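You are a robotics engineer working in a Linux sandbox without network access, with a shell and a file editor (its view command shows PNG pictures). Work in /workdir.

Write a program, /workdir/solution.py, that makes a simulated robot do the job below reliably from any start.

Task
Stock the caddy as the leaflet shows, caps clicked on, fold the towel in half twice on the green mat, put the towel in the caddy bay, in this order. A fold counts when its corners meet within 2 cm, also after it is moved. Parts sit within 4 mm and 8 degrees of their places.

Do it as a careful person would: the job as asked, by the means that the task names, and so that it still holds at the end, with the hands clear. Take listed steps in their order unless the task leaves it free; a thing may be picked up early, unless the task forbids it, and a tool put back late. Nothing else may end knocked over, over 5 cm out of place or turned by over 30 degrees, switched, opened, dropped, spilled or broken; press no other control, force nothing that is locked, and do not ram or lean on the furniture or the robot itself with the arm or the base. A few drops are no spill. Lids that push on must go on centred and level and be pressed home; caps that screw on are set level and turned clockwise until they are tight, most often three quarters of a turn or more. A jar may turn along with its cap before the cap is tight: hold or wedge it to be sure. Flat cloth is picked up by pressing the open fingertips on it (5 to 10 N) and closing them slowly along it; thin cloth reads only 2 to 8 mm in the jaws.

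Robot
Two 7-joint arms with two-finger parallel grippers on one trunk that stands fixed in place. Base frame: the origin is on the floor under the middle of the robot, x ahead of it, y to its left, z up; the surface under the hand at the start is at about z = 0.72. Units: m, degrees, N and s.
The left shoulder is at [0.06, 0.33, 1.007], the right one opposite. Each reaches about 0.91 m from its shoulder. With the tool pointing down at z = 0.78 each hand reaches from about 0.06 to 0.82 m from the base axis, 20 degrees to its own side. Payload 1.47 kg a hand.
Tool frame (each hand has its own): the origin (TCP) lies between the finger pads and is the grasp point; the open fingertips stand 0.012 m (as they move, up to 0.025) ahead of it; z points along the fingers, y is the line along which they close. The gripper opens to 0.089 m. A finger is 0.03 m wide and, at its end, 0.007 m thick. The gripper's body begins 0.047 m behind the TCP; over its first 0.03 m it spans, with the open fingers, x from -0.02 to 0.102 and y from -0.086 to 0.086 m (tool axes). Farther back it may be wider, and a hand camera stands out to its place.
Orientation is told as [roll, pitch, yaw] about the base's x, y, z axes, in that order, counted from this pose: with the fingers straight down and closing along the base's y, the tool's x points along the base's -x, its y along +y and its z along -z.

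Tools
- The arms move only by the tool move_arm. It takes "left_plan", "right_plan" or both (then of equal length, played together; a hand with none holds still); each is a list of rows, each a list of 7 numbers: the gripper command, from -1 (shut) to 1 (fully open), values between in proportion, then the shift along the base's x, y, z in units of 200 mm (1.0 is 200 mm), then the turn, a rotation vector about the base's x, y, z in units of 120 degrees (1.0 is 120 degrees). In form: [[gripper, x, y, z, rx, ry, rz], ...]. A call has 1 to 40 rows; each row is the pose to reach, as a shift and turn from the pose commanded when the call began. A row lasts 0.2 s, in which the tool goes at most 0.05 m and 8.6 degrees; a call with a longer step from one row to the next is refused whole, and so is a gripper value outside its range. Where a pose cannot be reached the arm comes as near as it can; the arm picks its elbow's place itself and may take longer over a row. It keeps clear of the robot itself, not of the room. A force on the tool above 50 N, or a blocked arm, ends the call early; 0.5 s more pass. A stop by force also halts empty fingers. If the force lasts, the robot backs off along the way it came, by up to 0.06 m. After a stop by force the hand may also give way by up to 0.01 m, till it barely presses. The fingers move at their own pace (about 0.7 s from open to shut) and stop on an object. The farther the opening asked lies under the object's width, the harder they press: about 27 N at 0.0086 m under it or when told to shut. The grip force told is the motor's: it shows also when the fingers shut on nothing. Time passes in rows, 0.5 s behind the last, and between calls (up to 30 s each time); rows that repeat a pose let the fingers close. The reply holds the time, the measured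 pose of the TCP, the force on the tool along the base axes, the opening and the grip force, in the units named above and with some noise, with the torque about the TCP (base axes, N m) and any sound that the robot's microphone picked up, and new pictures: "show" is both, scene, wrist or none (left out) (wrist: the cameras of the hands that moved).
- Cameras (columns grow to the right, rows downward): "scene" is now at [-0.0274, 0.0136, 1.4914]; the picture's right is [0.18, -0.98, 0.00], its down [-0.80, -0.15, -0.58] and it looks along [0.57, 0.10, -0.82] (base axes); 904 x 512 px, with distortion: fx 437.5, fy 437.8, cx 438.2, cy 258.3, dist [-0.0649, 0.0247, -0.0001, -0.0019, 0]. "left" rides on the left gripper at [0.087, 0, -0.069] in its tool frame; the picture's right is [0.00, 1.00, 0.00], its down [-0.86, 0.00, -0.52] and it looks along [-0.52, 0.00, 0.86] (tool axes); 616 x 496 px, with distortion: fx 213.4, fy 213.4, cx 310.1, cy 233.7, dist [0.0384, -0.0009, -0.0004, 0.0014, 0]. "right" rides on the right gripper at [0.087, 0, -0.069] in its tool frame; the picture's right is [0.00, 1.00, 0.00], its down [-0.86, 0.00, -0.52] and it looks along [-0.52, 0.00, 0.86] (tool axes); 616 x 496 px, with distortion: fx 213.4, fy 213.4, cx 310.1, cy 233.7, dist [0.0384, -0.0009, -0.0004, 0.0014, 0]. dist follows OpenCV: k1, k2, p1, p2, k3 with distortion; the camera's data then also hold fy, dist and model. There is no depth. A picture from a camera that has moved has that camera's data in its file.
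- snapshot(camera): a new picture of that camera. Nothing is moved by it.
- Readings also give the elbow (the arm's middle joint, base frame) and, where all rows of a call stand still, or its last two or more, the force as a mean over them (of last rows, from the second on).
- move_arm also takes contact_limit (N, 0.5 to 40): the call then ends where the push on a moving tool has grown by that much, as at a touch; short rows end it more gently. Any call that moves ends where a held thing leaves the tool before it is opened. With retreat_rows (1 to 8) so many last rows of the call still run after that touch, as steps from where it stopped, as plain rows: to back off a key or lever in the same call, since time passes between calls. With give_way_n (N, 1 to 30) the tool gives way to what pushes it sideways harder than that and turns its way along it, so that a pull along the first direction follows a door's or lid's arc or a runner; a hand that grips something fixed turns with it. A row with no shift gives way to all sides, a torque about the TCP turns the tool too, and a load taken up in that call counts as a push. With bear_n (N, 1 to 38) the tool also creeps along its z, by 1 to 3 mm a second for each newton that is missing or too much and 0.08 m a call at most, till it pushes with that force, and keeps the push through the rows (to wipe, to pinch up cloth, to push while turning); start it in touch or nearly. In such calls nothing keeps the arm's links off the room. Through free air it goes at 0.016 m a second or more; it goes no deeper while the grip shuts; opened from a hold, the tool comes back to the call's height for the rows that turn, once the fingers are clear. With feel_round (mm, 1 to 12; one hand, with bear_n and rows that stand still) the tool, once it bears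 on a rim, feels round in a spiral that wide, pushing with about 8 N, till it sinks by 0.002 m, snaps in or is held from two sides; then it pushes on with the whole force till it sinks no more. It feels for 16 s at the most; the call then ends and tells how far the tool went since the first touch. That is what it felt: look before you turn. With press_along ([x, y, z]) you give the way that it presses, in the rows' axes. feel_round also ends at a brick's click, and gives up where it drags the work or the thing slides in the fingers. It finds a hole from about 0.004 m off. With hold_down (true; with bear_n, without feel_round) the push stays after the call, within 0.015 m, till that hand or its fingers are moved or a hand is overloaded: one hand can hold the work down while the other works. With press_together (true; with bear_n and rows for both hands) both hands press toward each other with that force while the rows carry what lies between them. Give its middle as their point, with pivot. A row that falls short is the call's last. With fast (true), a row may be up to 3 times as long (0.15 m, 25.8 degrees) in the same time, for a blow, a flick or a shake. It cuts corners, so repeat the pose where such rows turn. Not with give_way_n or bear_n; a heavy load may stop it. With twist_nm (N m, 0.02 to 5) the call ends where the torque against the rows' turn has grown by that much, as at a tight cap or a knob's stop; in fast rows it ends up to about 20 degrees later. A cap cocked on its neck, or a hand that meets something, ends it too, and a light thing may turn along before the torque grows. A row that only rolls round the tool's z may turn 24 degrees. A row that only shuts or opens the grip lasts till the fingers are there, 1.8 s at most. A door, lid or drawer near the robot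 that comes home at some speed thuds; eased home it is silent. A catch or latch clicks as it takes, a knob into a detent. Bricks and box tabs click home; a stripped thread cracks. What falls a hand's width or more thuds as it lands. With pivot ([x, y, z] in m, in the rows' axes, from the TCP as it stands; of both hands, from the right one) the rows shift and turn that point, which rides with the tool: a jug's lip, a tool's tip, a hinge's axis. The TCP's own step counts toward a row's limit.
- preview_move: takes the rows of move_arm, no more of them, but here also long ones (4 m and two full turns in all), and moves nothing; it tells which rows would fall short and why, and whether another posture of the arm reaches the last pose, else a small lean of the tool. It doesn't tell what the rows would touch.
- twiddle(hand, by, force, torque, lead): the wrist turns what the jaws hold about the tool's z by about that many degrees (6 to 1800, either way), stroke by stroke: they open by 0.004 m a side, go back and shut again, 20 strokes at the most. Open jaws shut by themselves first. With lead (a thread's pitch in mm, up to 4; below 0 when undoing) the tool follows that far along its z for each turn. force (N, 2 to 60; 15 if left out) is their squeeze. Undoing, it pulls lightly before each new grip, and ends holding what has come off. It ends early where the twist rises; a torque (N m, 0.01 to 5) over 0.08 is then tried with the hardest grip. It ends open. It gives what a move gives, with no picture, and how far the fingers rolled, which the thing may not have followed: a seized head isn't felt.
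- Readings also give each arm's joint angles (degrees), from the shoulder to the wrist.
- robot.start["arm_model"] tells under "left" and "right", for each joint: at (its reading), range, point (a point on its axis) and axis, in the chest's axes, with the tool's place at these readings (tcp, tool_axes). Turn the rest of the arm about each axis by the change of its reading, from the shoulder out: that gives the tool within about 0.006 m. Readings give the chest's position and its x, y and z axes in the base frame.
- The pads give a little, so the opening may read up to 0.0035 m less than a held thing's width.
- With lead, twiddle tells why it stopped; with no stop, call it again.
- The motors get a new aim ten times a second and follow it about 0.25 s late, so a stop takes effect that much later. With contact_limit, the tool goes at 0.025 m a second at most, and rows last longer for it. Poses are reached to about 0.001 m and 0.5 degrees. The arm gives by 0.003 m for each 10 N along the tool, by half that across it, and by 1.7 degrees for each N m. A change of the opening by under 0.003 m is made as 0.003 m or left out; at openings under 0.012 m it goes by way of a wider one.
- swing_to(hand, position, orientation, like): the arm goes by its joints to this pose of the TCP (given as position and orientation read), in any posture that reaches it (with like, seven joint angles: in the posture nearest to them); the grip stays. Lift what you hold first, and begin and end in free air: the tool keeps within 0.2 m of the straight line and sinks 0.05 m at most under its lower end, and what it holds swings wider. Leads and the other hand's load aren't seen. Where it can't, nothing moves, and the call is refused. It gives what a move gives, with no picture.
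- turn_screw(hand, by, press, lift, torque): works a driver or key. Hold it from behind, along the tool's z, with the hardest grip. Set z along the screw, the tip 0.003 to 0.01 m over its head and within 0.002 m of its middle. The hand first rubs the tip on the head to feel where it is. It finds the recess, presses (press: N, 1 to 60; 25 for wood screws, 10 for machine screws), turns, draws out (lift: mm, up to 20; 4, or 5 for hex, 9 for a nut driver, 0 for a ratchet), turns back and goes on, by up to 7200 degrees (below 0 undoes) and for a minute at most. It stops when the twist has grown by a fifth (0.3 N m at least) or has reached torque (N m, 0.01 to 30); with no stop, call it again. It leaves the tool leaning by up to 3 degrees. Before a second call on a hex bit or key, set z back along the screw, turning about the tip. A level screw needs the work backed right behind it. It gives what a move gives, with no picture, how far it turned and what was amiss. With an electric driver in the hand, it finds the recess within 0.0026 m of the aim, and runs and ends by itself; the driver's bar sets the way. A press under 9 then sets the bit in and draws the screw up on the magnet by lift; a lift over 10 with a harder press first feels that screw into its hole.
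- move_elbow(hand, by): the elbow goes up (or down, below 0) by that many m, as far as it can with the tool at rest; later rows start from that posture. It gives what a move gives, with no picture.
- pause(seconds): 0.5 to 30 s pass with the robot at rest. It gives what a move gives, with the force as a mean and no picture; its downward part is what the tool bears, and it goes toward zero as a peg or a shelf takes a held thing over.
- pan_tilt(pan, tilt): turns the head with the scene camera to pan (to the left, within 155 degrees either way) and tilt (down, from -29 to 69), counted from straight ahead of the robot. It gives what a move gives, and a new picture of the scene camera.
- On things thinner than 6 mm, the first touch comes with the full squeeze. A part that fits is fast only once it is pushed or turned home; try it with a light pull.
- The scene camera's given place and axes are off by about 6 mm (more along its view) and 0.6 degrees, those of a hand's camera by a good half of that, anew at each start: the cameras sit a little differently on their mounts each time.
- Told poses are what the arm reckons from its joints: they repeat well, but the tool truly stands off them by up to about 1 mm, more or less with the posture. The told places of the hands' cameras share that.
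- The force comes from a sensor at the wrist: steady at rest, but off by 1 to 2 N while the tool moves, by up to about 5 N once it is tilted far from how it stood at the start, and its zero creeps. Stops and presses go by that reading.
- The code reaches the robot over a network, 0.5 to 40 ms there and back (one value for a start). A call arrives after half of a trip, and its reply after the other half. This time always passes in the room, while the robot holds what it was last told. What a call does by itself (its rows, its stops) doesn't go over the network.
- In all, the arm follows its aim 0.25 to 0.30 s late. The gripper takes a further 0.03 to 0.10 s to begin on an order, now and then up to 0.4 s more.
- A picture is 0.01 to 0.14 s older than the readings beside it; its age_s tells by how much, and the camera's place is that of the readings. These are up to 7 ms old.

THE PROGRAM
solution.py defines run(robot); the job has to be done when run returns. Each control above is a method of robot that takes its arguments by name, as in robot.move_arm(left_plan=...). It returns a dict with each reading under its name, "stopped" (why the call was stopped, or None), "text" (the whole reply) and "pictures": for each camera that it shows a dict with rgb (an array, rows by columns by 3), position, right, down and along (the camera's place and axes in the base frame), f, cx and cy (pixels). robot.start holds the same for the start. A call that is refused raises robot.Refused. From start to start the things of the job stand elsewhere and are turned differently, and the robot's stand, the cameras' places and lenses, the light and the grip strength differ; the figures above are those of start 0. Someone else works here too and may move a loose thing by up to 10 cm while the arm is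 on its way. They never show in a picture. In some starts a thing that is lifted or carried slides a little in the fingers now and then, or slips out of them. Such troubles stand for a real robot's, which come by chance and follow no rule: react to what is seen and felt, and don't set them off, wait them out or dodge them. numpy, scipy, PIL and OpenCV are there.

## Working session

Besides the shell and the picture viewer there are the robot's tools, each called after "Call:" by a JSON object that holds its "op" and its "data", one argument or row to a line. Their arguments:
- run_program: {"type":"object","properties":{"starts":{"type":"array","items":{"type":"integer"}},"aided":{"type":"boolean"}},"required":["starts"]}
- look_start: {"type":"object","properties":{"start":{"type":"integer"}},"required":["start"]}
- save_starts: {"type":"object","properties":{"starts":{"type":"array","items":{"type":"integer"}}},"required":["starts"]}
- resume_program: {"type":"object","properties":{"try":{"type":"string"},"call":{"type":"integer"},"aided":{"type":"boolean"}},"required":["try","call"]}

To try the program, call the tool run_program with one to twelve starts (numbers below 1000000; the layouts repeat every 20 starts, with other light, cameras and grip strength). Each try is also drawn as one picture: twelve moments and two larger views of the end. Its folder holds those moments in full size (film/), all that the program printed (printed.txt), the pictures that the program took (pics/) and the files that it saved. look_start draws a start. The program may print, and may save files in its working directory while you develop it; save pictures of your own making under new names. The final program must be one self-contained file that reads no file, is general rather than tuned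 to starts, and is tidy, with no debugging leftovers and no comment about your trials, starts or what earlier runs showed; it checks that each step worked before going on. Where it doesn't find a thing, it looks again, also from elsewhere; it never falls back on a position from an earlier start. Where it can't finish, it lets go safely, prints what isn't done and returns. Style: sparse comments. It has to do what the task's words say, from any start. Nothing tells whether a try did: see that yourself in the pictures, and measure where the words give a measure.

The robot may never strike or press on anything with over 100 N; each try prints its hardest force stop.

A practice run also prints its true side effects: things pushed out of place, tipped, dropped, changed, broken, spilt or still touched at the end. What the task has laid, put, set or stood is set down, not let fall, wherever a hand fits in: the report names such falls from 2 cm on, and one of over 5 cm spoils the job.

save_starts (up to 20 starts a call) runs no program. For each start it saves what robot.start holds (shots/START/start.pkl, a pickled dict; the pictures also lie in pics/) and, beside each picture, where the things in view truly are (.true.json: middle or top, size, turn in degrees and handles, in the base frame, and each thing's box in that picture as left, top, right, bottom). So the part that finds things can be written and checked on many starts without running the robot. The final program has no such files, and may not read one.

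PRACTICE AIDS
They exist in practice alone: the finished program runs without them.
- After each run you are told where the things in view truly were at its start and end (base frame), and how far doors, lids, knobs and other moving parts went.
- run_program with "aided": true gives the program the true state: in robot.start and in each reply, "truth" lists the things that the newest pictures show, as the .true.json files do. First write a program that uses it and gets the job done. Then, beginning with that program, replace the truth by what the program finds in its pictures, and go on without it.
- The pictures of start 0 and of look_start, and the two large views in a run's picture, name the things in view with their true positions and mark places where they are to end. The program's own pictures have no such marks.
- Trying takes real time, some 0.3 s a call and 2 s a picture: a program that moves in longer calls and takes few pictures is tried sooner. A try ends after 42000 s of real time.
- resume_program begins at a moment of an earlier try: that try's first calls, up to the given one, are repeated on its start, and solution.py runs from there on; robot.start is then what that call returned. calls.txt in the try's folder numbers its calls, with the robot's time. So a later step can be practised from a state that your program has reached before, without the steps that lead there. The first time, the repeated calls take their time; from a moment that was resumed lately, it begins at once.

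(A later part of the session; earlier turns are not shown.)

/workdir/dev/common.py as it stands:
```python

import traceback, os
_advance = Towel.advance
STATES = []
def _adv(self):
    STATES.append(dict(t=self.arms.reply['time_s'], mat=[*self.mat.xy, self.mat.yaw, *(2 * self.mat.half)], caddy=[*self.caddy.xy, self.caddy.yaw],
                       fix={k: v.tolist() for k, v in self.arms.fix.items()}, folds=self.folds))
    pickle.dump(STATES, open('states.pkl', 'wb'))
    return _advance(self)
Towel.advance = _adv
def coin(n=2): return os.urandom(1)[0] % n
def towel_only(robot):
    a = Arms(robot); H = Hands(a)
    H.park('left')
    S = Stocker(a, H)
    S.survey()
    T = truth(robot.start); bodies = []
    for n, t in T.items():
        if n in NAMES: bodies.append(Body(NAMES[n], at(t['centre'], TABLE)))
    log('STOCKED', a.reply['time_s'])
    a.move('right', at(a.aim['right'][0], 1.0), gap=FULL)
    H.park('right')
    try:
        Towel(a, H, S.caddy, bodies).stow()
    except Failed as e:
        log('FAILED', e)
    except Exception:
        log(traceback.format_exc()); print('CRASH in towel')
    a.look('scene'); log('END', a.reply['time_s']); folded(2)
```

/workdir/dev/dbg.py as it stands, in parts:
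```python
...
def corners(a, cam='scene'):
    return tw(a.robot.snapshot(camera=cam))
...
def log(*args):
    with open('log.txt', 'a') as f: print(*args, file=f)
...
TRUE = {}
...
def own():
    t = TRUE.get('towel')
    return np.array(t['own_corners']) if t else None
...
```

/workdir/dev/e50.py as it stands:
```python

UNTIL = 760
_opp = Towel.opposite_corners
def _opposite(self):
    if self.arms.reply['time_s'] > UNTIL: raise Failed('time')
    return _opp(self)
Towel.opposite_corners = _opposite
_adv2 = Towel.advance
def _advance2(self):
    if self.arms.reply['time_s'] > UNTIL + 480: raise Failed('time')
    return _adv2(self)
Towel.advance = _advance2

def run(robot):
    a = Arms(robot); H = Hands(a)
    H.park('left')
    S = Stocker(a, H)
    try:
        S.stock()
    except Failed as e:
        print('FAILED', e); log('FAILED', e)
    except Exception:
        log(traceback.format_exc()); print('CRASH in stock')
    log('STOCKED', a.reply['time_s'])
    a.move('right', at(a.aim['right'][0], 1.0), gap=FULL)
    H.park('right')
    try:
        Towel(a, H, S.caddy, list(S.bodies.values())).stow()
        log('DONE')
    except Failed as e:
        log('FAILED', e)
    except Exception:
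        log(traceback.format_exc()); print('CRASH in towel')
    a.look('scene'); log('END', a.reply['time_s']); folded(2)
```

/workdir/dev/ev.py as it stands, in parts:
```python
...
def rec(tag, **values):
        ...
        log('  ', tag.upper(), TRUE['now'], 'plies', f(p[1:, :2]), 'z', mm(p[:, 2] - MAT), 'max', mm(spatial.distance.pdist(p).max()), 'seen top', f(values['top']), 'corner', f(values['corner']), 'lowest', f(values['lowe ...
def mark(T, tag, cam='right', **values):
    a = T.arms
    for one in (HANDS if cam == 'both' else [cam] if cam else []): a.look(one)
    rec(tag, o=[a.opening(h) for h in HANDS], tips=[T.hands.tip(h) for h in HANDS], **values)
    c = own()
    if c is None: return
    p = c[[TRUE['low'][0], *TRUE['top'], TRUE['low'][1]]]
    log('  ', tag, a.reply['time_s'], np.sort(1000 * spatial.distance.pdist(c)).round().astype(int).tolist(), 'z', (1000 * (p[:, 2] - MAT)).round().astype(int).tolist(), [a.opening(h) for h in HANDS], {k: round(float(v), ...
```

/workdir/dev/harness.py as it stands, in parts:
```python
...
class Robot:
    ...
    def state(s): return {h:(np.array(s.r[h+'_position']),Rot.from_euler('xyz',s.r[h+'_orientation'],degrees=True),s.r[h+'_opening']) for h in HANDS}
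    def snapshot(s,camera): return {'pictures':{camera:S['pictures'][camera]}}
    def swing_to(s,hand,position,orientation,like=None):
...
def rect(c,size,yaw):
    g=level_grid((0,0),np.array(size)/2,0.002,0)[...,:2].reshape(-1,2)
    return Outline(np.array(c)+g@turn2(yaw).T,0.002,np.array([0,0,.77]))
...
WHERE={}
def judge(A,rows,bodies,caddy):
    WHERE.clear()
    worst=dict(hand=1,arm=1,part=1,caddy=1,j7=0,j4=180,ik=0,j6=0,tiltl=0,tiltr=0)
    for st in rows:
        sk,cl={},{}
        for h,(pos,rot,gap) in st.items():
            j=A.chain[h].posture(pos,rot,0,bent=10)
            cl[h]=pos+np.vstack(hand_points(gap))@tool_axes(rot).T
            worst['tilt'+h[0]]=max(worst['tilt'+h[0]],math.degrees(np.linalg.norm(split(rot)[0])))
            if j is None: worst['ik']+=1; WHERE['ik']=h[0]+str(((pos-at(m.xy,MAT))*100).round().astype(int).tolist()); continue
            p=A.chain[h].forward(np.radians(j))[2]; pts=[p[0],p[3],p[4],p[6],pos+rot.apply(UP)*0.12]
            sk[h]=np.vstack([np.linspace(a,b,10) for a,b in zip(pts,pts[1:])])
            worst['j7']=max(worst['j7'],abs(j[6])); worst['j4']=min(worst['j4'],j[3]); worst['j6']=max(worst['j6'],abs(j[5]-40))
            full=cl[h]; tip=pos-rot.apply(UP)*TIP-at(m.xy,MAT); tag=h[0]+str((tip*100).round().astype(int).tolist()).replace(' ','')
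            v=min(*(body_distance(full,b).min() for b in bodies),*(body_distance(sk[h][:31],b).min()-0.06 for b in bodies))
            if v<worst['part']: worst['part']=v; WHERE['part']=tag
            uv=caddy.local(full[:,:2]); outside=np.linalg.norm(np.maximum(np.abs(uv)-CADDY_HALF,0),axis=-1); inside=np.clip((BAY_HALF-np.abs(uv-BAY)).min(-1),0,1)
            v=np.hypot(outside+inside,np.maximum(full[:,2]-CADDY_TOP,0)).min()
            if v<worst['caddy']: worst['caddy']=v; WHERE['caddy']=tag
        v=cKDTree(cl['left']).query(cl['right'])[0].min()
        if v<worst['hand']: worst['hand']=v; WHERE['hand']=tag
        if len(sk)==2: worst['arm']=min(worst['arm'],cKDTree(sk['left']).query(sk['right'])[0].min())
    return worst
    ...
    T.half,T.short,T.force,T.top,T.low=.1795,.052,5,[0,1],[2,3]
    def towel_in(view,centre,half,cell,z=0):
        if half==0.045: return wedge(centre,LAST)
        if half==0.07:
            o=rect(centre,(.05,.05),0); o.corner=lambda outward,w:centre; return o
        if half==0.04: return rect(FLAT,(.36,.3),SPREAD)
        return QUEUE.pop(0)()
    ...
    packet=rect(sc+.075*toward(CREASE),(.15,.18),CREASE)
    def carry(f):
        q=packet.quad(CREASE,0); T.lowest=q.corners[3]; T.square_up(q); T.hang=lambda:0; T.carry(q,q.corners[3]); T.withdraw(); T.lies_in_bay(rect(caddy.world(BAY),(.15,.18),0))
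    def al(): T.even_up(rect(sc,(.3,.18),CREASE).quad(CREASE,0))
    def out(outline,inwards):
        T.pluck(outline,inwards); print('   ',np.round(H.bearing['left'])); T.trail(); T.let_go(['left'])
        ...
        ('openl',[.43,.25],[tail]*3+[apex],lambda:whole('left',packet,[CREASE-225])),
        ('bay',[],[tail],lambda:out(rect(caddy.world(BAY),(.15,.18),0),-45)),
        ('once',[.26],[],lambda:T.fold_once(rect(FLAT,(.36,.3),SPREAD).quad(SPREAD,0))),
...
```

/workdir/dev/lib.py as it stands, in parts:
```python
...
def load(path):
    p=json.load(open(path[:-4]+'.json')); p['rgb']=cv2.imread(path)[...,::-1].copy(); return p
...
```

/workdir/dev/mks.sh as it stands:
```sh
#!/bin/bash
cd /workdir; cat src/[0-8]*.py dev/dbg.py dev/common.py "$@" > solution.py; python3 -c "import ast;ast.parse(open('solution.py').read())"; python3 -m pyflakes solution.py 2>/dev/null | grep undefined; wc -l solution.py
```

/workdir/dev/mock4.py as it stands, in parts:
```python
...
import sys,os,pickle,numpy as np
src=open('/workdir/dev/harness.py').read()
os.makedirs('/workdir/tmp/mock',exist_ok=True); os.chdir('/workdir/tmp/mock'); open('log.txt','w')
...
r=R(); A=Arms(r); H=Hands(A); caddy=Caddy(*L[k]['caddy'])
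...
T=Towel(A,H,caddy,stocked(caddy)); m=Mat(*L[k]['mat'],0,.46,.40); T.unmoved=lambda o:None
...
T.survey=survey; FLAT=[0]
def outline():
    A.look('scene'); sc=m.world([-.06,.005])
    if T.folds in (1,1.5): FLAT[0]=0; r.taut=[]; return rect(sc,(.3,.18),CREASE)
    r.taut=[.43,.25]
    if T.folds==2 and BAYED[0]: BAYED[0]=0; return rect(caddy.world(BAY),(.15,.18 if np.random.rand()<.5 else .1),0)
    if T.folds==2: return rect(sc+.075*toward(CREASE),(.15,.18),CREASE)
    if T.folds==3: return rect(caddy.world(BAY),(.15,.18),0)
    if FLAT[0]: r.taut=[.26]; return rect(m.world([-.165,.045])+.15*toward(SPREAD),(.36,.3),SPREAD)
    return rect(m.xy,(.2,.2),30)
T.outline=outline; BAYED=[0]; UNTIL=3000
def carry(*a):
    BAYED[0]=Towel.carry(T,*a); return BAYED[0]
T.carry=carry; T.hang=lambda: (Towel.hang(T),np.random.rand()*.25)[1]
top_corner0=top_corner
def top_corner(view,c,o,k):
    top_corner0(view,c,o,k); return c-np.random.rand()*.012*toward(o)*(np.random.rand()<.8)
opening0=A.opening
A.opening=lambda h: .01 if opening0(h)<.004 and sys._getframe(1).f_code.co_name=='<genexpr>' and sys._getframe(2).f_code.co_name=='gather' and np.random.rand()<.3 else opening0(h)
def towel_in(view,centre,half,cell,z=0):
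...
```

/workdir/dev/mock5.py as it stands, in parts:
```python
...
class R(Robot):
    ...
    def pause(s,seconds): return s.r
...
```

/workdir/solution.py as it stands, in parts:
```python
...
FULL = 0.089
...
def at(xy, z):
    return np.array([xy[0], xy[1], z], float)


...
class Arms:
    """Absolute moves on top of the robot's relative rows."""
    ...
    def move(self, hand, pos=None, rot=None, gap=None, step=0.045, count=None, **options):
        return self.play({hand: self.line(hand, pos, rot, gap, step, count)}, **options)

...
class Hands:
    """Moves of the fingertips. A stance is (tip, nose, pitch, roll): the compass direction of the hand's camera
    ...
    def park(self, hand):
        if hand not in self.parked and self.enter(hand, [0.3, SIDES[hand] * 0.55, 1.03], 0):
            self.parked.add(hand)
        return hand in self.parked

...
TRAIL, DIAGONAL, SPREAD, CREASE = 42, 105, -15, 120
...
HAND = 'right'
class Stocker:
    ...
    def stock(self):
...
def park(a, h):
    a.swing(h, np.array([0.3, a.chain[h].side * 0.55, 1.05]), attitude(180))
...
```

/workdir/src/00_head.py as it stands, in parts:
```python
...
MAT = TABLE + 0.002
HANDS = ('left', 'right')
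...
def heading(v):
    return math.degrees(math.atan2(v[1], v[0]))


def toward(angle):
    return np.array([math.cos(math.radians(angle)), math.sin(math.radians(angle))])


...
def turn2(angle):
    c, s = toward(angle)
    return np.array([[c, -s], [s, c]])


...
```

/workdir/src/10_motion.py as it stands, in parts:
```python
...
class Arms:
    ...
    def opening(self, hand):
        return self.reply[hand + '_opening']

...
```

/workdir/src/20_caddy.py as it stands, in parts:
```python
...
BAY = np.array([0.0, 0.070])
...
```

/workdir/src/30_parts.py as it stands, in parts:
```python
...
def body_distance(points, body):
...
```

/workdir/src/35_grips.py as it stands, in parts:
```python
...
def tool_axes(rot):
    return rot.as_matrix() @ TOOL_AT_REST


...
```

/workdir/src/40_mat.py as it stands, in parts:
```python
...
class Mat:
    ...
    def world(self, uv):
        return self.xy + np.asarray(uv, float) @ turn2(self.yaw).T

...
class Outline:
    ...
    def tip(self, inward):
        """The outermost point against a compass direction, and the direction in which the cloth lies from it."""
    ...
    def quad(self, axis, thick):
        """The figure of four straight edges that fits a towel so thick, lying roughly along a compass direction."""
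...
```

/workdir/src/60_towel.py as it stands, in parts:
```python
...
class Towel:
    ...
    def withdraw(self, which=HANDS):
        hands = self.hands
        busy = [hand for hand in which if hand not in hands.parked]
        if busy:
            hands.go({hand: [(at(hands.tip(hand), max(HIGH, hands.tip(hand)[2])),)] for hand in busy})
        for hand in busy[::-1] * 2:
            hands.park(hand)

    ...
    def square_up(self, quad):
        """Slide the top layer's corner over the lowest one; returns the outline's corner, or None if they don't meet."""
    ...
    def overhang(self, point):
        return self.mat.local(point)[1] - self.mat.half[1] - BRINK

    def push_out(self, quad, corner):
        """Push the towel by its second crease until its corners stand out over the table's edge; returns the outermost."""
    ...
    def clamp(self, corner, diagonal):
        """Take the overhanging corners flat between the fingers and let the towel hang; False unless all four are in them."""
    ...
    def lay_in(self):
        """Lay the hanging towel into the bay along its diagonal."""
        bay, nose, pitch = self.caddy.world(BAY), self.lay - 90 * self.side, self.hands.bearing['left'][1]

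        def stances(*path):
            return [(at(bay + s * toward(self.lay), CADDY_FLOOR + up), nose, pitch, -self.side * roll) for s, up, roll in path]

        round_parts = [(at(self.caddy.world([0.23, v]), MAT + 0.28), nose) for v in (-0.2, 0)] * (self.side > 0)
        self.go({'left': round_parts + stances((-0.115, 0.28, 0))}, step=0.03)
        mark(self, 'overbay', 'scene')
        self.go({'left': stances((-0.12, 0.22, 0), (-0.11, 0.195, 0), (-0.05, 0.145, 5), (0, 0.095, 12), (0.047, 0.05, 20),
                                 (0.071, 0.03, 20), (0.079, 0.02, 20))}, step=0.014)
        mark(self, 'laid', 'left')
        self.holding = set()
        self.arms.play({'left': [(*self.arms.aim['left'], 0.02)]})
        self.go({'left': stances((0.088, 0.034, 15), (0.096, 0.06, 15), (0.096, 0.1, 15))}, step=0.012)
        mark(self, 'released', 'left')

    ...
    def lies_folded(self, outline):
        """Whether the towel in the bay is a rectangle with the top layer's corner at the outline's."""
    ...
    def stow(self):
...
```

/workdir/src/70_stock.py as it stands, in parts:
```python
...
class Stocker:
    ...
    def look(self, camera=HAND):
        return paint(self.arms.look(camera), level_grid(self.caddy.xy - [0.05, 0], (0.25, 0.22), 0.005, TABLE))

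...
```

```bash
cd /workdir && sed -i 's/folds=self.folds/stage=self.stage/' dev/common.py && python3 - <<'E'
p='dev/ev.py'; s=open(p).read()
s=s[:s.index("def mark(")]+'''def mark(T, tag, cam='right', **values):
    a = T.arms
    for one in (HANDS if cam == 'both' else [cam] if cam else []): a.look(one)
    rec(tag, o=[a.opening(h) for h in HANDS], tips=[T.hands.tip(h) for h in HANDS], **values)
    c = own()
    if c is None: return
    p = c[[TRUE['low'][0], *TRUE['top'], TRUE['low'][1]]]
    A = turn2(heading(T.hands.tip('left')) * 0 + (T.lay + SLANT if tag in ('laid', 'released') else CREASE))
    log('  ', tag, a.reply['time_s'], 'max', round(1000 * spatial.distance.pdist(c).max()), 'plies', (1000 * (p[1:, :2] - p[0, :2]) @ A).round().astype(int).tolist(), 'z', (1000 * (p[:, 2] - MAT)).round().astype(int).tolist(), [a.opening(h) for h in HANDS], {k: round(float(v), 3) for k, v in values.items() if k in ('over', 'grip')},
        'true over', (1000 * np.array([T.overhang(q[:2]) for q in p])).round().astype(int).tolist() if tag in ('pushed', 'out', 'round') else '')
'''
open(p,'w').write(s)

p='dev/harness.py'; s=open(p).read()
a=s.index("    def carry(f):"); b=s.index("    def al():")
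s=s[:a]+'''    def carry(f):
        q=packet.quad(CREASE,0); T.lowest=q.corners[3]; T.square_up(q); c=T.push_out(q,q.corners[3]); print('    over',round(T.overhang(q.corners[3]),3),round(T.overhang(c),3))
        o0=A.opening; A.opening=lambda h: max(o0(h),.004); T.clamp(c,q.axis-SLANT); T.lay_in(); A.opening=o0; T.withdraw(); T.lies_folded(rect(caddy.world(BAY),(.15,.18),0))
'''+s[b:]
s=s.replace("out(rect(caddy.world(BAY),(.15,.18),0),-45)","out(rect(caddy.world(BAY),(.15,.18),0),T.lay+180)")
s=s.replace("    def snapshot(s,camera)","    def pause(s,seconds): s.r=dict(s.r,text=''); s.r['time_s']+=seconds; return s.r\n    def snapshot(s,camera)")
open(p,'w').write(s)

p='dev/mock4.py'; s=open(p).read()
a=s.index("def outline():"); b=s.index("top_corner0=")
s=s[:a]+'''def outline():
    A.look('scene'); sc=m.world([-.06,.005])
    if T.stage=='strip': FLAT[0]=0; r.taut=[]; return rect(sc,(.3,.18),CREASE)
    r.taut=[.43,.25]
    if BAYED[0] and T.stage!='loose':
        if T.stage=='spoilt': BAYED[0]=0
        return rect(caddy.world(BAY),(.15,.18 if np.random.rand()<.5 else .1),0)
    if T.stage in ('packet','spoilt'): return rect(sc+.075*toward(CREASE),(.15,.18),CREASE)
    if FLAT[0]: r.taut=[.26]; return rect(m.world([-.165,.045])+.15*toward(SPREAD),(.36,.3),SPREAD)
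    return rect(m.xy,(.2,.2),30)
T.outline=outline; BAYED=[0]; UNTIL=3000
def lay_in():
    Towel.lay_in(T); BAYED[0]=1
T.lay_in=lay_in
yellow0=yellow_map
def yellow_map(view): return yellow0(view)*(np.random.rand()<.3)+(np.random.rand()<.2)
'''+s[b:]
a=s.index("A.opening=lambda"); b=s.index("def towel_in")
s=s[:a]+"A.opening=lambda h: .004 if opening0(h)<.004 and sys._getframe(1).f_code.co_name=='clamp' and np.random.rand()<.7 else opening0(h)\n"+s[b:]
s=s.replace("'   hang'","'   out','   shut'")
open(p,'w').write(s)
E
dev/mks.sh dev/ev.py dev/e50.py; (python3 dev/mock4.py 2 | tail -30) ; cd dev; python3 harness.py "STEPS='twice,carry,bay'" 0 2 6 9 10 14 17 1 11
```

```text
2237 solution.py
   !! 704.2999999999997 [''] [[31, -6, -3, 121, 0, 65, -151], [80, -31, -48, 124, -23, 79, -139]]
STEP 732.4999999999998 loose
   !! 754.8999999999997 [''] [[31, -6, -3, 121, 0, 65, -151], [80, -31, -48, 124, -23, 79, -139]]
STEP 767.8999999999997 strip
STEP 837.7000000000002 packet
   out 857.0000000000003 max 14 plies [[-14, -4], [-14, -4], [-9, 5]] z [2, 3, 3, 1] [np.float64(0.03), 0.003] {'over':
   shut 865.4000000000003 max 14 plies [[-14, -4], [-14, -4], [-9, 5]] z [2, 3, 3, 1] [0.003, 0.003] {'grip': 0.0} true
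STEP 886.8000000000003 packet
STEP 886.8000000000003 spoilt
   !! 957.3000000000002 [''] [[31, -6, -3, 121, 0, 65, -151], [80, -31, -48, 124, -23, 79, -139]]
   !! 980.4000000000002 [''] [[31, -6, -3, 121, 0, 65, -151], [80, -31, -48, 124, -23, 79, -139]]
STEP 1008.6000000000003 loose
   !! 1031.0000000000002 [''] [[31, -6, -3, 121, 0, 65, -151], [80, -31, -48, 124, -23, 79, -139]]
STEP 1044.0000000000002 strip
STEP 1123.1000000000013 packet
   out 1142.400000000001 max 14 plies [[-14, -4], [-14, -4], [-9, 5]] z [2, 3, 3, 1] [np.float64(0.03), 0.003] {'over':
   shut 1150.800000000001 max 14 plies [[-14, -4], [-14, -4], [-9, 5]] z [2, 3, 3, 1] [0.003, 0.003] {'grip': 0.0} true
STEP 1172.200000000001 packet
STEP 1172.200000000001 spoilt
   !! 1242.7000000000014 [''] [[31, -6, -3, 121, 0, 65, -151], [80, -31, -48, 124, -23, 79, -139]]
   !! 1265.8000000000015 [''] [[31, -6, -3, 121, 0, 65, -151], [80, -31, -48, 124, -23, 79, -139]]
STEP 1294.0000000000018 loose
   !! 1316.400000000002 [''] [[31, -6, -3, 121, 0, 65, -151], [80, -31, -48, 124, -23, 79, -139]]
STEP 1329.400000000002 strip
STEP 1399.2000000000028 packet
   out 1418.5000000000025 max 14 plies [[-14, -4], [-14, -4], [-9, 5]] z [2, 3, 3, 1] [np.float64(0.03), 0.003] {'over':
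   shut 1426.9000000000026 max 14 plies [[-14, -4], [-14, -4], [-9, 5]] z [2, 3, 3, 1] [0.003, 0.003] {'grip': 0.0} true
STEP 1448.3000000000025 packet
   BAY 1453.0000000000025 plies [[10, 10], [10, 10], [10, 0]] z [2, 3, 3, 1] max 14 seen top [594, 72] corner [599, 68]

    [15. 25.  0.]
 0 bay     t 31 hand  405 arm  420 part    7 caddy   11 j7 136 j4  57 ik   0 j6  65 tiltl  25 tiltr   0 part@l[6,-36,1] caddy@l[6,-36,1]
 0 twice   t 43 hand   85 arm  174 part  199 caddy   22 j7 130 j4  41 ik   0 j6  40 tiltl   4 tiltr  48 caddy@r[-5,-15,1]
    over -0.029 0.036
 0 carry   t 58 hand  431 arm  502 part   12 caddy    9 j7 101 j4  34 ik   0 j6  87 tiltl  85 tiltr   0 part@l[2,-39,6] caddy@l[3,-39,3]
    [45. 25.  0.]
 2 bay     t 32 hand  288 arm  326 part   12 caddy   14 j7 128 j4  51 ik   0 j6  64 tiltl  29 tiltr   0 part@l[6,-39,1] caddy@l[6,-39,1]
 2 twice   t 43 hand   85 arm  202 part  232 caddy   35 j7 159 j4  79 ik   0 j6  40 tiltl   4 tiltr  45
    over -0.029 0.036
 2 carry   t 58 hand  310 arm  425 part   12 caddy    9 j7  89 j4  46 ik   0 j6  83 tiltl  85 tiltr   0 part@l[2,-43,6] caddy@l[3,-42,3]
    [15. 25.  0.]
 6 bay     t 30 hand  257 arm  351 part   25 caddy   20 j7 120 j4  43 ik   0 j6  72 tiltl  45 tiltr   0 part@l[4,-37,1] caddy@l[4,-37,1]
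 6 twice   t 43 hand   71 arm  212 part  215 caddy   19 j7 126 j4  58 ik   0 j6  71 tiltl   4 tiltr  45 caddy@r[-5,-15,1]
    over -0.029 0.036
 6 carry   t 58 hand  300 arm  437 part   16 caddy   11 j7  87 j4  43 ik   0 j6  74 tiltl  85 tiltr   0 part@l[1,-41,6] caddy@l[2,-40,2]
    [405.  25.   0.]
 9 bay     t 42 hand  243 arm  288 part    5 caddy   15 j7 169 j4  46 ik   1 j6  67 tiltl  38 tiltr   0 part@l[9,-46,1] caddy@l[9,-46,1] ik@l[-22, -32, 47]
 9 twice   t 43 hand   85 arm  198 part   49 caddy   34 j7 156 j4  76 ik   0 j6  40 tiltl   4 tiltr  45
    over -0.029 0.036
 9 carry   t 60 hand  224 arm  360 part   -4 caddy    9 j7  81 j4  40 ik   0 j6  86 tiltl  85 tiltr   0 part@l[13,-45,2] caddy@l[13,-45,2]
    [45. 25.  0.]
10 bay     t 32 hand  378 arm  442 part   16 caddy   15 j7 131 j4  50 ik   0 j6  65 tiltl  35 tiltr   0 part@l[7,-37,1] caddy@l[7,-37,1]
10 twice   t 43 hand   85 arm  178 part  214 caddy   36 j7 123 j4  43 ik   0 j6  40 tiltl   4 tiltr  45
    over -0.029 0.036
10 carry   t 59 hand  419 arm  511 part   12 caddy    9 j7  99 j4  45 ik   0 j6  72 tiltl  81 tiltr   0 part@l[3,-41,6] caddy@l[4,-40,3]
    [-15.  25.   0.]
14 bay     t 30 hand  194 arm  288 part   38 caddy   25 j7 121 j4  40 ik   0 j6  71 tiltl  45 tiltr   0 caddy@l[5,-43,1]
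14 twice   t 43 hand   85 arm  217 part  274 caddy   60 j7 140 j4  63 ik   0 j6  75 tiltl   4 tiltr  45
    over -0.029 0.036
14 carry   t 59 hand  251 arm  389 part   18 caddy   10 j7  84 j4  39 ik   0 j6  73 tiltl  85 tiltr   0 part@l[2,-47,6] caddy@l[3,-46,2]
    [75. 25.  0.]
17 bay     t 33 hand  173 arm  245 part   55 caddy    0 j7 141 j4  43 ik   0 j6  73 tiltl  41 tiltr   0 caddy@l[6,-38,1]
17 twice   t 43 hand   85 arm  231 part  218 caddy   30 j7 146 j4  75 ik   0 j6  86 tiltl   4 tiltr  45
    over -0.029 0.036
17 carry   t 58 hand  220 arm  349 part   15 caddy   13 j7  93 j4  49 ik   0 j6  65 tiltl  85 tiltr   0 part@l[2,-41,6] caddy@l[3,-40,3]
    [45. 25.  0.]
 1 bay     t 32 hand  322 arm  377 part   11 caddy   13 j7 132 j4  49 ik   0 j6  64 tiltl  32 tiltr   0 part@l[5,-42,1] caddy@l[5,-42,1]
 1 twice   t 43 hand   85 arm  185 part  241 caddy   48 j7 138 j4  54 ik   0 j6  40 tiltl   4 tiltr  45
    over -0.029 0.036
 1 carry   t 59 hand  358 arm  472 part   12 caddy    9 j7  97 j4  39 ik   0 j6  82 tiltl  85 tiltr   0 part@l[2,-45,6] caddy@l[2,-44,3]
    [45. 25.  0.]
11 bay     t 32 hand  256 arm  300 part   18 caddy   15 j7 124 j4  46 ik   0 j6  67 tiltl  33 tiltr   0 part@l[6,-38,1] caddy@l[6,-38,1]
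11 twice   t 43 hand   85 arm  216 part  215 caddy   37 j7 164 j4  91 ik   0 j6  77 tiltl   4 tiltr  45
    over -0.029 0.036
11 carry   t 58 hand  287 arm  413 part   12 caddy    9 j7  91 j4  57 ik   0 j6  76 tiltl  85 tiltr   0 part@l[3,-41,6] caddy@l[3,-40,3]
```

```bash
cd /workdir && python3 - <<'E'
import pickle,numpy as np
L=pickle.load(open('tmp/layouts.pkl','rb'))
print([ (k,np.round(L[k]['caddy'],2).tolist()) for k in range(20)])
E
grep -n "BAY\|HOLES\|PLATE\|CADDY_" src/20_caddy.py | head -20
cp src/60_towel.py /tmp/60.bak
for f in 0.5 0.25 0; do sed -i "s/-self.side \* roll) for s, up, roll in path/roll * (1 if self.side < 0 else -$f)) for s, up, roll in path/" src/60_towel.py; (cd dev; python3 harness.py "STEPS='carry'" 9); cp /tmp/60.bak src/60_towel.py; done
```

```text
[(0, [0.64, -0.04, -1.0]), (1, [0.69, -0.15, -2.0]), (2, [0.64, -0.17, 2.0]), (3, [0.64, -0.2, -3.0]), (4, [0.71, -0.11, 0.0]), (5, [0.7, -0.18, 1.0]), (6, [0.74, -0.25, 4.0]), (7, [0.69, -0.19, -3.0]), (8, [0.64, -0.16, 2.0]), (9, [0.63, -0.17, 178.0]), (10, [0.76, -0.1, 1.0]), (11, [0.65, -0.21, -2.0]), (12, [0.65, -0.2, 5.0]), (13, [0.63, -0.15, -4.0]), (14, [0.7, -0.3, 3.0]), (15, [0.65, -0.13, -2.0]), (16, [0.66, -0.18, 1.0]), (17, [0.64, -0.31, 1.0]), (18, [0.63, -0.15, -1.0]), (19, [0.65, -0.25, 1.0])]
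5:HOLES = {
10:CADDY_HALF = np.array([0.116, 0.175])
11:CADDY_TOP = TABLE + 0.036
12:CADDY_FLOOR = TABLE + 0.005
13:PLATE = np.array([0.0, -0.104])
14:BAY = np.array([0.0, 0.070])
15:BAY_HALF = np.array([0.111, 0.1])
29:        return self.world(HOLES[name][:2])
34:        sunk = (np.abs(uv - BAY) < BAY_HALF).all(-1)
36:        return np.where((np.abs(uv) > CADDY_HALF).any(-1), around, np.where(sunk, CADDY_FLOOR, CADDY_TOP))
55:    grid = level_grid(centre, np.add(half, 0.14), cell, CADDY_TOP)
60:        uv = patch @ turn2(yaw) + PLATE
61:        plate = ((np.abs(uv[..., 0]) < 0.109) & (np.abs(uv[..., 1] - PLATE[1]) < 0.066)).astype(np.float32)
62:        depth = np.max([1 - (np.hypot(uv[..., 0] - u, uv[..., 1] - v) / r) ** 4 for u, v, r in HOLES.values()], 0)
71:            best = (float(match[i, j]), Caddy(*(middle - turn2(yaw) @ PLATE), yaw))
90:        centre, radius = caddy.hole(name), HOLES[name][2]
91:        inner, outer = (view.sample(grey, lifted(centre + ring[:, None] * (radius + offsets + d)[:, None], CADDY_TOP), 9)
94:        rim = view.project(lifted(centre + ring * (radius + offset)[:, None], CADDY_TOP))
97:        holes.append(np.tile(HOLES[name], (keep.sum(), 1)))
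128:        errors = [np.linalg.norm(caddy.local(view.on_level(pixels, CADDY_TOP)[:, :2]) - holes[:, :2], axis=1) - holes[:, 2]
    over -0.029 0.036
 9 carry   t 60 hand  222 arm  360 part  -14 caddy   13 j7  81 j4  40 ik   0 j6  86 tiltl  85 tiltr   0 part@l[13,-45,2] caddy@l[13,-45,2]
    over -0.029 0.036
 9 carry   t 60 hand  222 arm  360 part  -18 caddy   15 j7  81 j4  40 ik   0 j6  86 tiltl  85 tiltr   0 part@l[13,-45,2] caddy@l[13,-45,2]
    over -0.029 0.036
 9 carry   t 60 hand  222 arm  360 part  -21 caddy   16 j7  81 j4  40 ik   0 j6  86 tiltl  85 tiltr   0 part@l[13,-45,2] caddy@l[13,-45,3]
```

```bash
cd /workdir && python3 - <<'E'
p='src/60_towel.py'; s=open(p).read()
s=s.replace("""        bay, nose, pitch = self.caddy.world(BAY), self.lay - 90 * self.side, self.hands.bearing['left'][1]
""","""        bay = self.caddy.world(BAY + [0, 0.014 * (self.side > 0)])
        nose, pitch = self.lay - 90 * self.side, self.hands.bearing['left'][1]
""")
open(p,'w').write(s)
E
(cd dev; python3 harness.py "STEPS='carry'" 9)
cat > src/90_run.py <<'E'


def stand_back(arms, hands):
    """Open the right hand and take it out of the way."""
    arms.move(HAND, at(arms.aim[HAND][0], max(1.0, arms.aim[HAND][0][2])), gap=FULL)
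    hands.park(HAND)


def run(robot):
    arms = Arms(robot)
    hands = Hands(arms)
    hands.park('left')
    stocker, undone = Stocker(arms, hands), []
    try:
        stocker.stock()
    except (Failed, robot.Refused) as reason:
        undone.append(f'the caddy is not fully stocked ({reason})')
    stand_back(arms, hands)
    if undone:
        undone.append('the towel is neither folded nor in the bay')
    else:
        towel = Towel(arms, hands, stocker.caddy, list(stocker.bodies.values()))
        try:
            towel.stow()
            undone += towel.doubts
        except Failed as reason:
            undone.append(str(reason))
    print('Not done: ' + '; '.join(undone) + '.' if undone else 'Done.')
E
cat > dev/final.py <<'E'
# builds the tidy single file: final.py [out]
import ast, glob, sys, re
src = ''.join(open(f).read() for f in sorted(glob.glob('/workdir/src/[0-9]*.py')))
DEV = {'log', 'rec', 'mark', 'brief', 'folded'}
drop = set()
for node in ast.walk(ast.parse(src)):
    if isinstance(node, ast.Expr) and isinstance(node.value, ast.Call) and getattr(node.value.func, 'id', None) in DEV:
        drop |= set(range(node.lineno, node.end_lineno + 1))
out = ''.join(l for i, l in enumerate(src.splitlines(True), 1) if i not in drop)
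tree = ast.parse(out)
names = [n.name for n in ast.walk(tree) if isinstance(n, (ast.FunctionDef, ast.ClassDef))] + \
        [t.id for n in tree.body if isinstance(n, ast.Assign) for x in n.targets for t in ast.walk(x) if isinstance(t, ast.Name)]
print('unused:', [n for n in names if len(re.findall(r'\b' + n + r'\b', out)) < 2 and n not in ('run',)])
open(sys.argv[1] if len(sys.argv) > 1 else '/workdir/solution.py', 'w').write(out)
print(len(out.splitlines()), 'lines')
E
python3 dev/final.py tmp/final.py; python3 -m pyflakes tmp/final.py; dev/mks.sh dev/ev.py dev/e50.py; for k in 9 0; do python3 dev/mock4.py $k | grep -v '!!' | cut -c1-60 | tail -22; grep -c Traceback tmp/mock/log.txt; done
```

```text
    over -0.029 0.036
 9 carry   t 60 hand  214 arm  350 part  -14 caddy   15 j7  81 j4  40 ik   0 j6  86 tiltl  85 tiltr   0 part@l[13,-46,2] caddy@l[13,-46,2]
unused: []
2026 lines
2238 solution.py
540.9999999999995
STEP 6 loose
STEP 125.4 loose
STEP 160.8 strip
STEP 221.29999999999993 packet
   out 249.89999999999986 max 14 plies [[-14, -4], [-14, -4]
   shut 258.29999999999984 max 14 plies [[-14, -4], [-14, -4
STEP 266.59999999999985 spoilt
STEP 384.5999999999996 loose
STEP 419.9999999999996 strip
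STEP 480.49999999999943 packet
   out 499.7999999999995 max 14 plies [[-14, -4], [-14, -4],
   shut 508.1999999999995 max 14 plies [[-14, -4], [-14, -4]
STEP 531.5999999999995 packet
   BAY 536.2999999999995 plies [[-10, -10], [-10, -10], [-10

0
   out 295.89999999999986 max 14 plies [[-14, -4], [-14, -4]
   shut 304.29999999999984 max 14 plies [[-14, -4], [-14, -4
STEP 312.7999999999999 spoilt
STEP 431.1999999999997 loose
STEP 466.99999999999966 strip
MISSED 505.4999999999996 the fingers did not get both layers
STEP 512.1999999999996 strip
MISSED 559.9999999999999 the fingers did not get both layers
STEP 566.6999999999999 strip
STEP 617.9000000000002 packet
   out 637.4000000000003 max 14 plies [[-14, -4], [-14, -4],
   shut 645.8000000000003 max 14 plies [[-14, -4], [-14, -4]
STEP 667.2000000000003 packet
STEP 667.2000000000003 spoilt
STEP 789.4000000000003 loose
STEP 825.2000000000004 strip
STEP 885.7000000000007 packet
   out 905.2000000000008 max 14 plies [[-14, -4], [-14, -4],
   shut 913.6000000000008 max 14 plies [[-14, -4], [-14, -4]
STEP 935.0000000000008 packet
   BAY 939.7000000000008 plies [[10, 10], [10, 10], [10, 0]]
0
python3.13: No module named pyflakes
```

```bash
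cd /workdir && grep -n "def hand_points" -A22 src/35_grips.py; sed -n 1,12p src/20_caddy.py; cd dev; python3 - <<'E'
import sys,re
sys.argv=['x',"STEPS='carry'",'9']
s=open('harness.py').read()
s=s.replace("if v<worst['part']: worst['part']=v; WHERE['part']=tag","if v<worst['part']:\n                worst['part']=v; b=min(bodies,key=lambda b:body_distance(full,b).min()); q=full[body_distance(full,b).argmin()]; WHERE['part']=tag+b.name+str(((q-pos)@tool_axes(rot)).round(3))+str(body_distance(full,b).min().round(3))+str(q.round(3))+str(b.foot.round(3))+str(b.top)")
exec(s)
E
```

```text
20:def hand_points(gap):
21-    """Points on the surface of a hand, in tool axes: (fingers, everything else)."""
22-    tip = finger_reach(gap)
23-    fingers = [(x, side * (gap / 2 + thick), tip - back) for side in (-1, 1) for x in np.linspace(-0.015, 0.015, 5)
24-               for back, thick in ((0, 0), (0, 0.007), (0.01, 0.013), (0.02, 0.013), (0.032, 0.013), (0.045, 0.013))]
25-    elbow = [np.interp(gap, (0, 0.026, 0.05, 0.066, 0.089), values) for values in
26-             ((0.052, 0.063, 0.074, 0.08, 0.088), (-0.04, -0.047, -0.053, -0.06, -0.071))]
27-    link = [*np.linspace((gap / 2 + 0.013, tip - 0.03), elbow, 7), *np.linspace(elbow, (0.051, -0.1), 4)[1:]]
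28-    rest = [(x, side * y, z) for y, z in link for side in (-1, 1) for x in (-0.007, 0.007)]
29-    rest += [(x, y, -0.047) for x in np.linspace(-0.022, 0.022, 5) for y in np.linspace(-0.051, 0.051, 9)]
30-    rest += [(side * np.interp(-z, (0.047, 0.11), (0.022, 0.036)), y, z) for side in (-1, 1)
31-             for y in np.linspace(-0.051, 0.051, 7) for z in np.arange(-0.062, -0.16, -0.015)]
32-    rest += [(*(0.045 * toward(a)), z) for a in range(0, 360, 30) for z in np.arange(-0.17, -0.27, -0.02)]
33-    rest += [(x, y, z) for x, z in ((0.05, -0.085), (0.065, -0.08), (0.078, -0.074), (0.09, -0.068), (0.1, -0.068),
34-                                    (0.111, -0.075), (0.111, -0.09), (0.1, -0.105)) for y in (-0.017, 0, 0.017)]
35-    return np.array(fingers), np.array(rest)
36-
37-
38-def room_for(points, bodies, caddy):
39-    """Least distance of each set of points from the bodies, the caddy and the leaflet that stands behind it."""
40-    uv = caddy.local(points[..., :2])
41-    outside = np.linalg.norm(np.maximum(np.abs(uv) - CADDY_HALF, 0), axis=-1)
42-    inside = np.clip((BAY_HALF - np.abs(uv - BAY)).min(-1), 0, np.maximum(points[..., 2] - CADDY_FLOOR, 0) * 5)

# ---------------------------------------------------------------- the caddy

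# Caddy axes: u toward the row of large holes, v toward the bay. Holes as (u, v, radius), after the leaflet.
HOLES = {
    'can': (0.072, -0.0693, 0.0277), 'pot': (0.072, -0.1395, 0.0267),
    'blue bottle': (0.0, -0.0693, 0.0207), 'green bottle': (0.0, -0.1395, 0.0207),
    'swab tube': (-0.0701, -0.0571, 0.0155), 'brush': (-0.0701, -0.1032, 0.0135), 'remover': (-0.0701, -0.1493, 0.0155),
}
CADDY_HALF = np.array([0.116, 0.175])
CADDY_TOP = TABLE + 0.036
CADDY_FLOOR = TABLE + 0.005
    over -0.029 0.036
 9 carry   t 60 hand  214 arm  350 part  -14 caddy   15 j7  81 j4  40 ik   0 j6  86 tiltl  85 tiltr   0 part@l[13,-46,2]swab tube[-0.007 -0.053 -0.061]0.0[ 0.708 -0.119  0.796][ 0.703 -0.114  0.725]0.803 caddy@l[13,-46,2]
```

```bash
cd /workdir && cp src/60_towel.py /tmp/60.bak
for v in "0.015, 0:1" "0.015, 0.01:1" "0.015, 0.01:1.6" "0.02, 0:1.6" ; do sh=${v%%:*}; f=${v##*:}; sed -i "s/BAY + \[0, 0.014 \* (self.side > 0)\]/BAY + np.array([$sh]) * (self.side > 0)/; s/-self.side \* roll) for s, up, roll in path/roll * (1 if self.side < 0 else -$f)) for s, up, roll in path/" src/60_towel.py; echo $v; (cd dev; python3 harness.py "STEPS='carry'" 9 | tail -1); cp /tmp/60.bak src/60_towel.py; done
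```

```text
0.015, 0:1
 9 carry   t 60 hand  212 arm  351 part   -3 caddy   10 j7  81 j4  40 ik   0 j6  86 tiltl  85 tiltr   0 part@l[12,-45,2] caddy@l[12,-45,2]
0.015, 0.01:1
 9 carry   t 60 hand  205 arm  344 part  -11 caddy   15 j7  81 j4  40 ik   0 j6  86 tiltl  85 tiltr   0 part@l[12,-46,2] caddy@l[12,-46,2]
0.015, 0.01:1.6
 9 carry   t 60 hand  205 arm  344 part  -14 caddy    4 j7  81 j4  40 ik   0 j6  86 tiltl  85 tiltr   0 part@l[12,-46,2] caddy@l[12,-46,2]
0.02, 0:1.6
 9 carry   t 60 hand  208 arm  348 part  -10 caddy    2 j7  81 j4  40 ik   0 j6  86 tiltl  85 tiltr   0 part@l[11,-45,2] caddy@l[11,-45,2]
```

```bash
cd /workdir && python3 - <<'E'
p='src/60_towel.py'; s=open(p).read()
s=s.replace("""        bay = self.caddy.world(BAY + [0, 0.014 * (self.side > 0)])
        nose, pitch = self.lay - 90 * self.side, self.hands.bearing['left'][1]
""","""        bay, nose, pitch = self.caddy.world(BAY), self.lay - 90 * self.side, self.hands.bearing['left'][1]
""")
open(p,'w').write(s)
E
dev/mks.sh dev/ev.py dev/e50.py; python3 dev/mock4.py 3 | grep -v '!!' | cut -c1-60 | tail -5; python3 dev/mock2.py 3 | tail -3
```

```text
2237 solution.py
   out 240.59999999999988 max 14 plies [[-14, -4], [-14, -4]
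   shut 248.9999999999999 max 14 plies [[-14, -4], [-14, -4]
STEP 270.5999999999999 packet
   BAY 275.2999999999999 plies [[10, 10], [10, 10], [10, 0]]

Looking again: the fingers caught no cloth.
Looking again: the fingers caught no cloth.
Looking again: the fingers caught no cloth.
```

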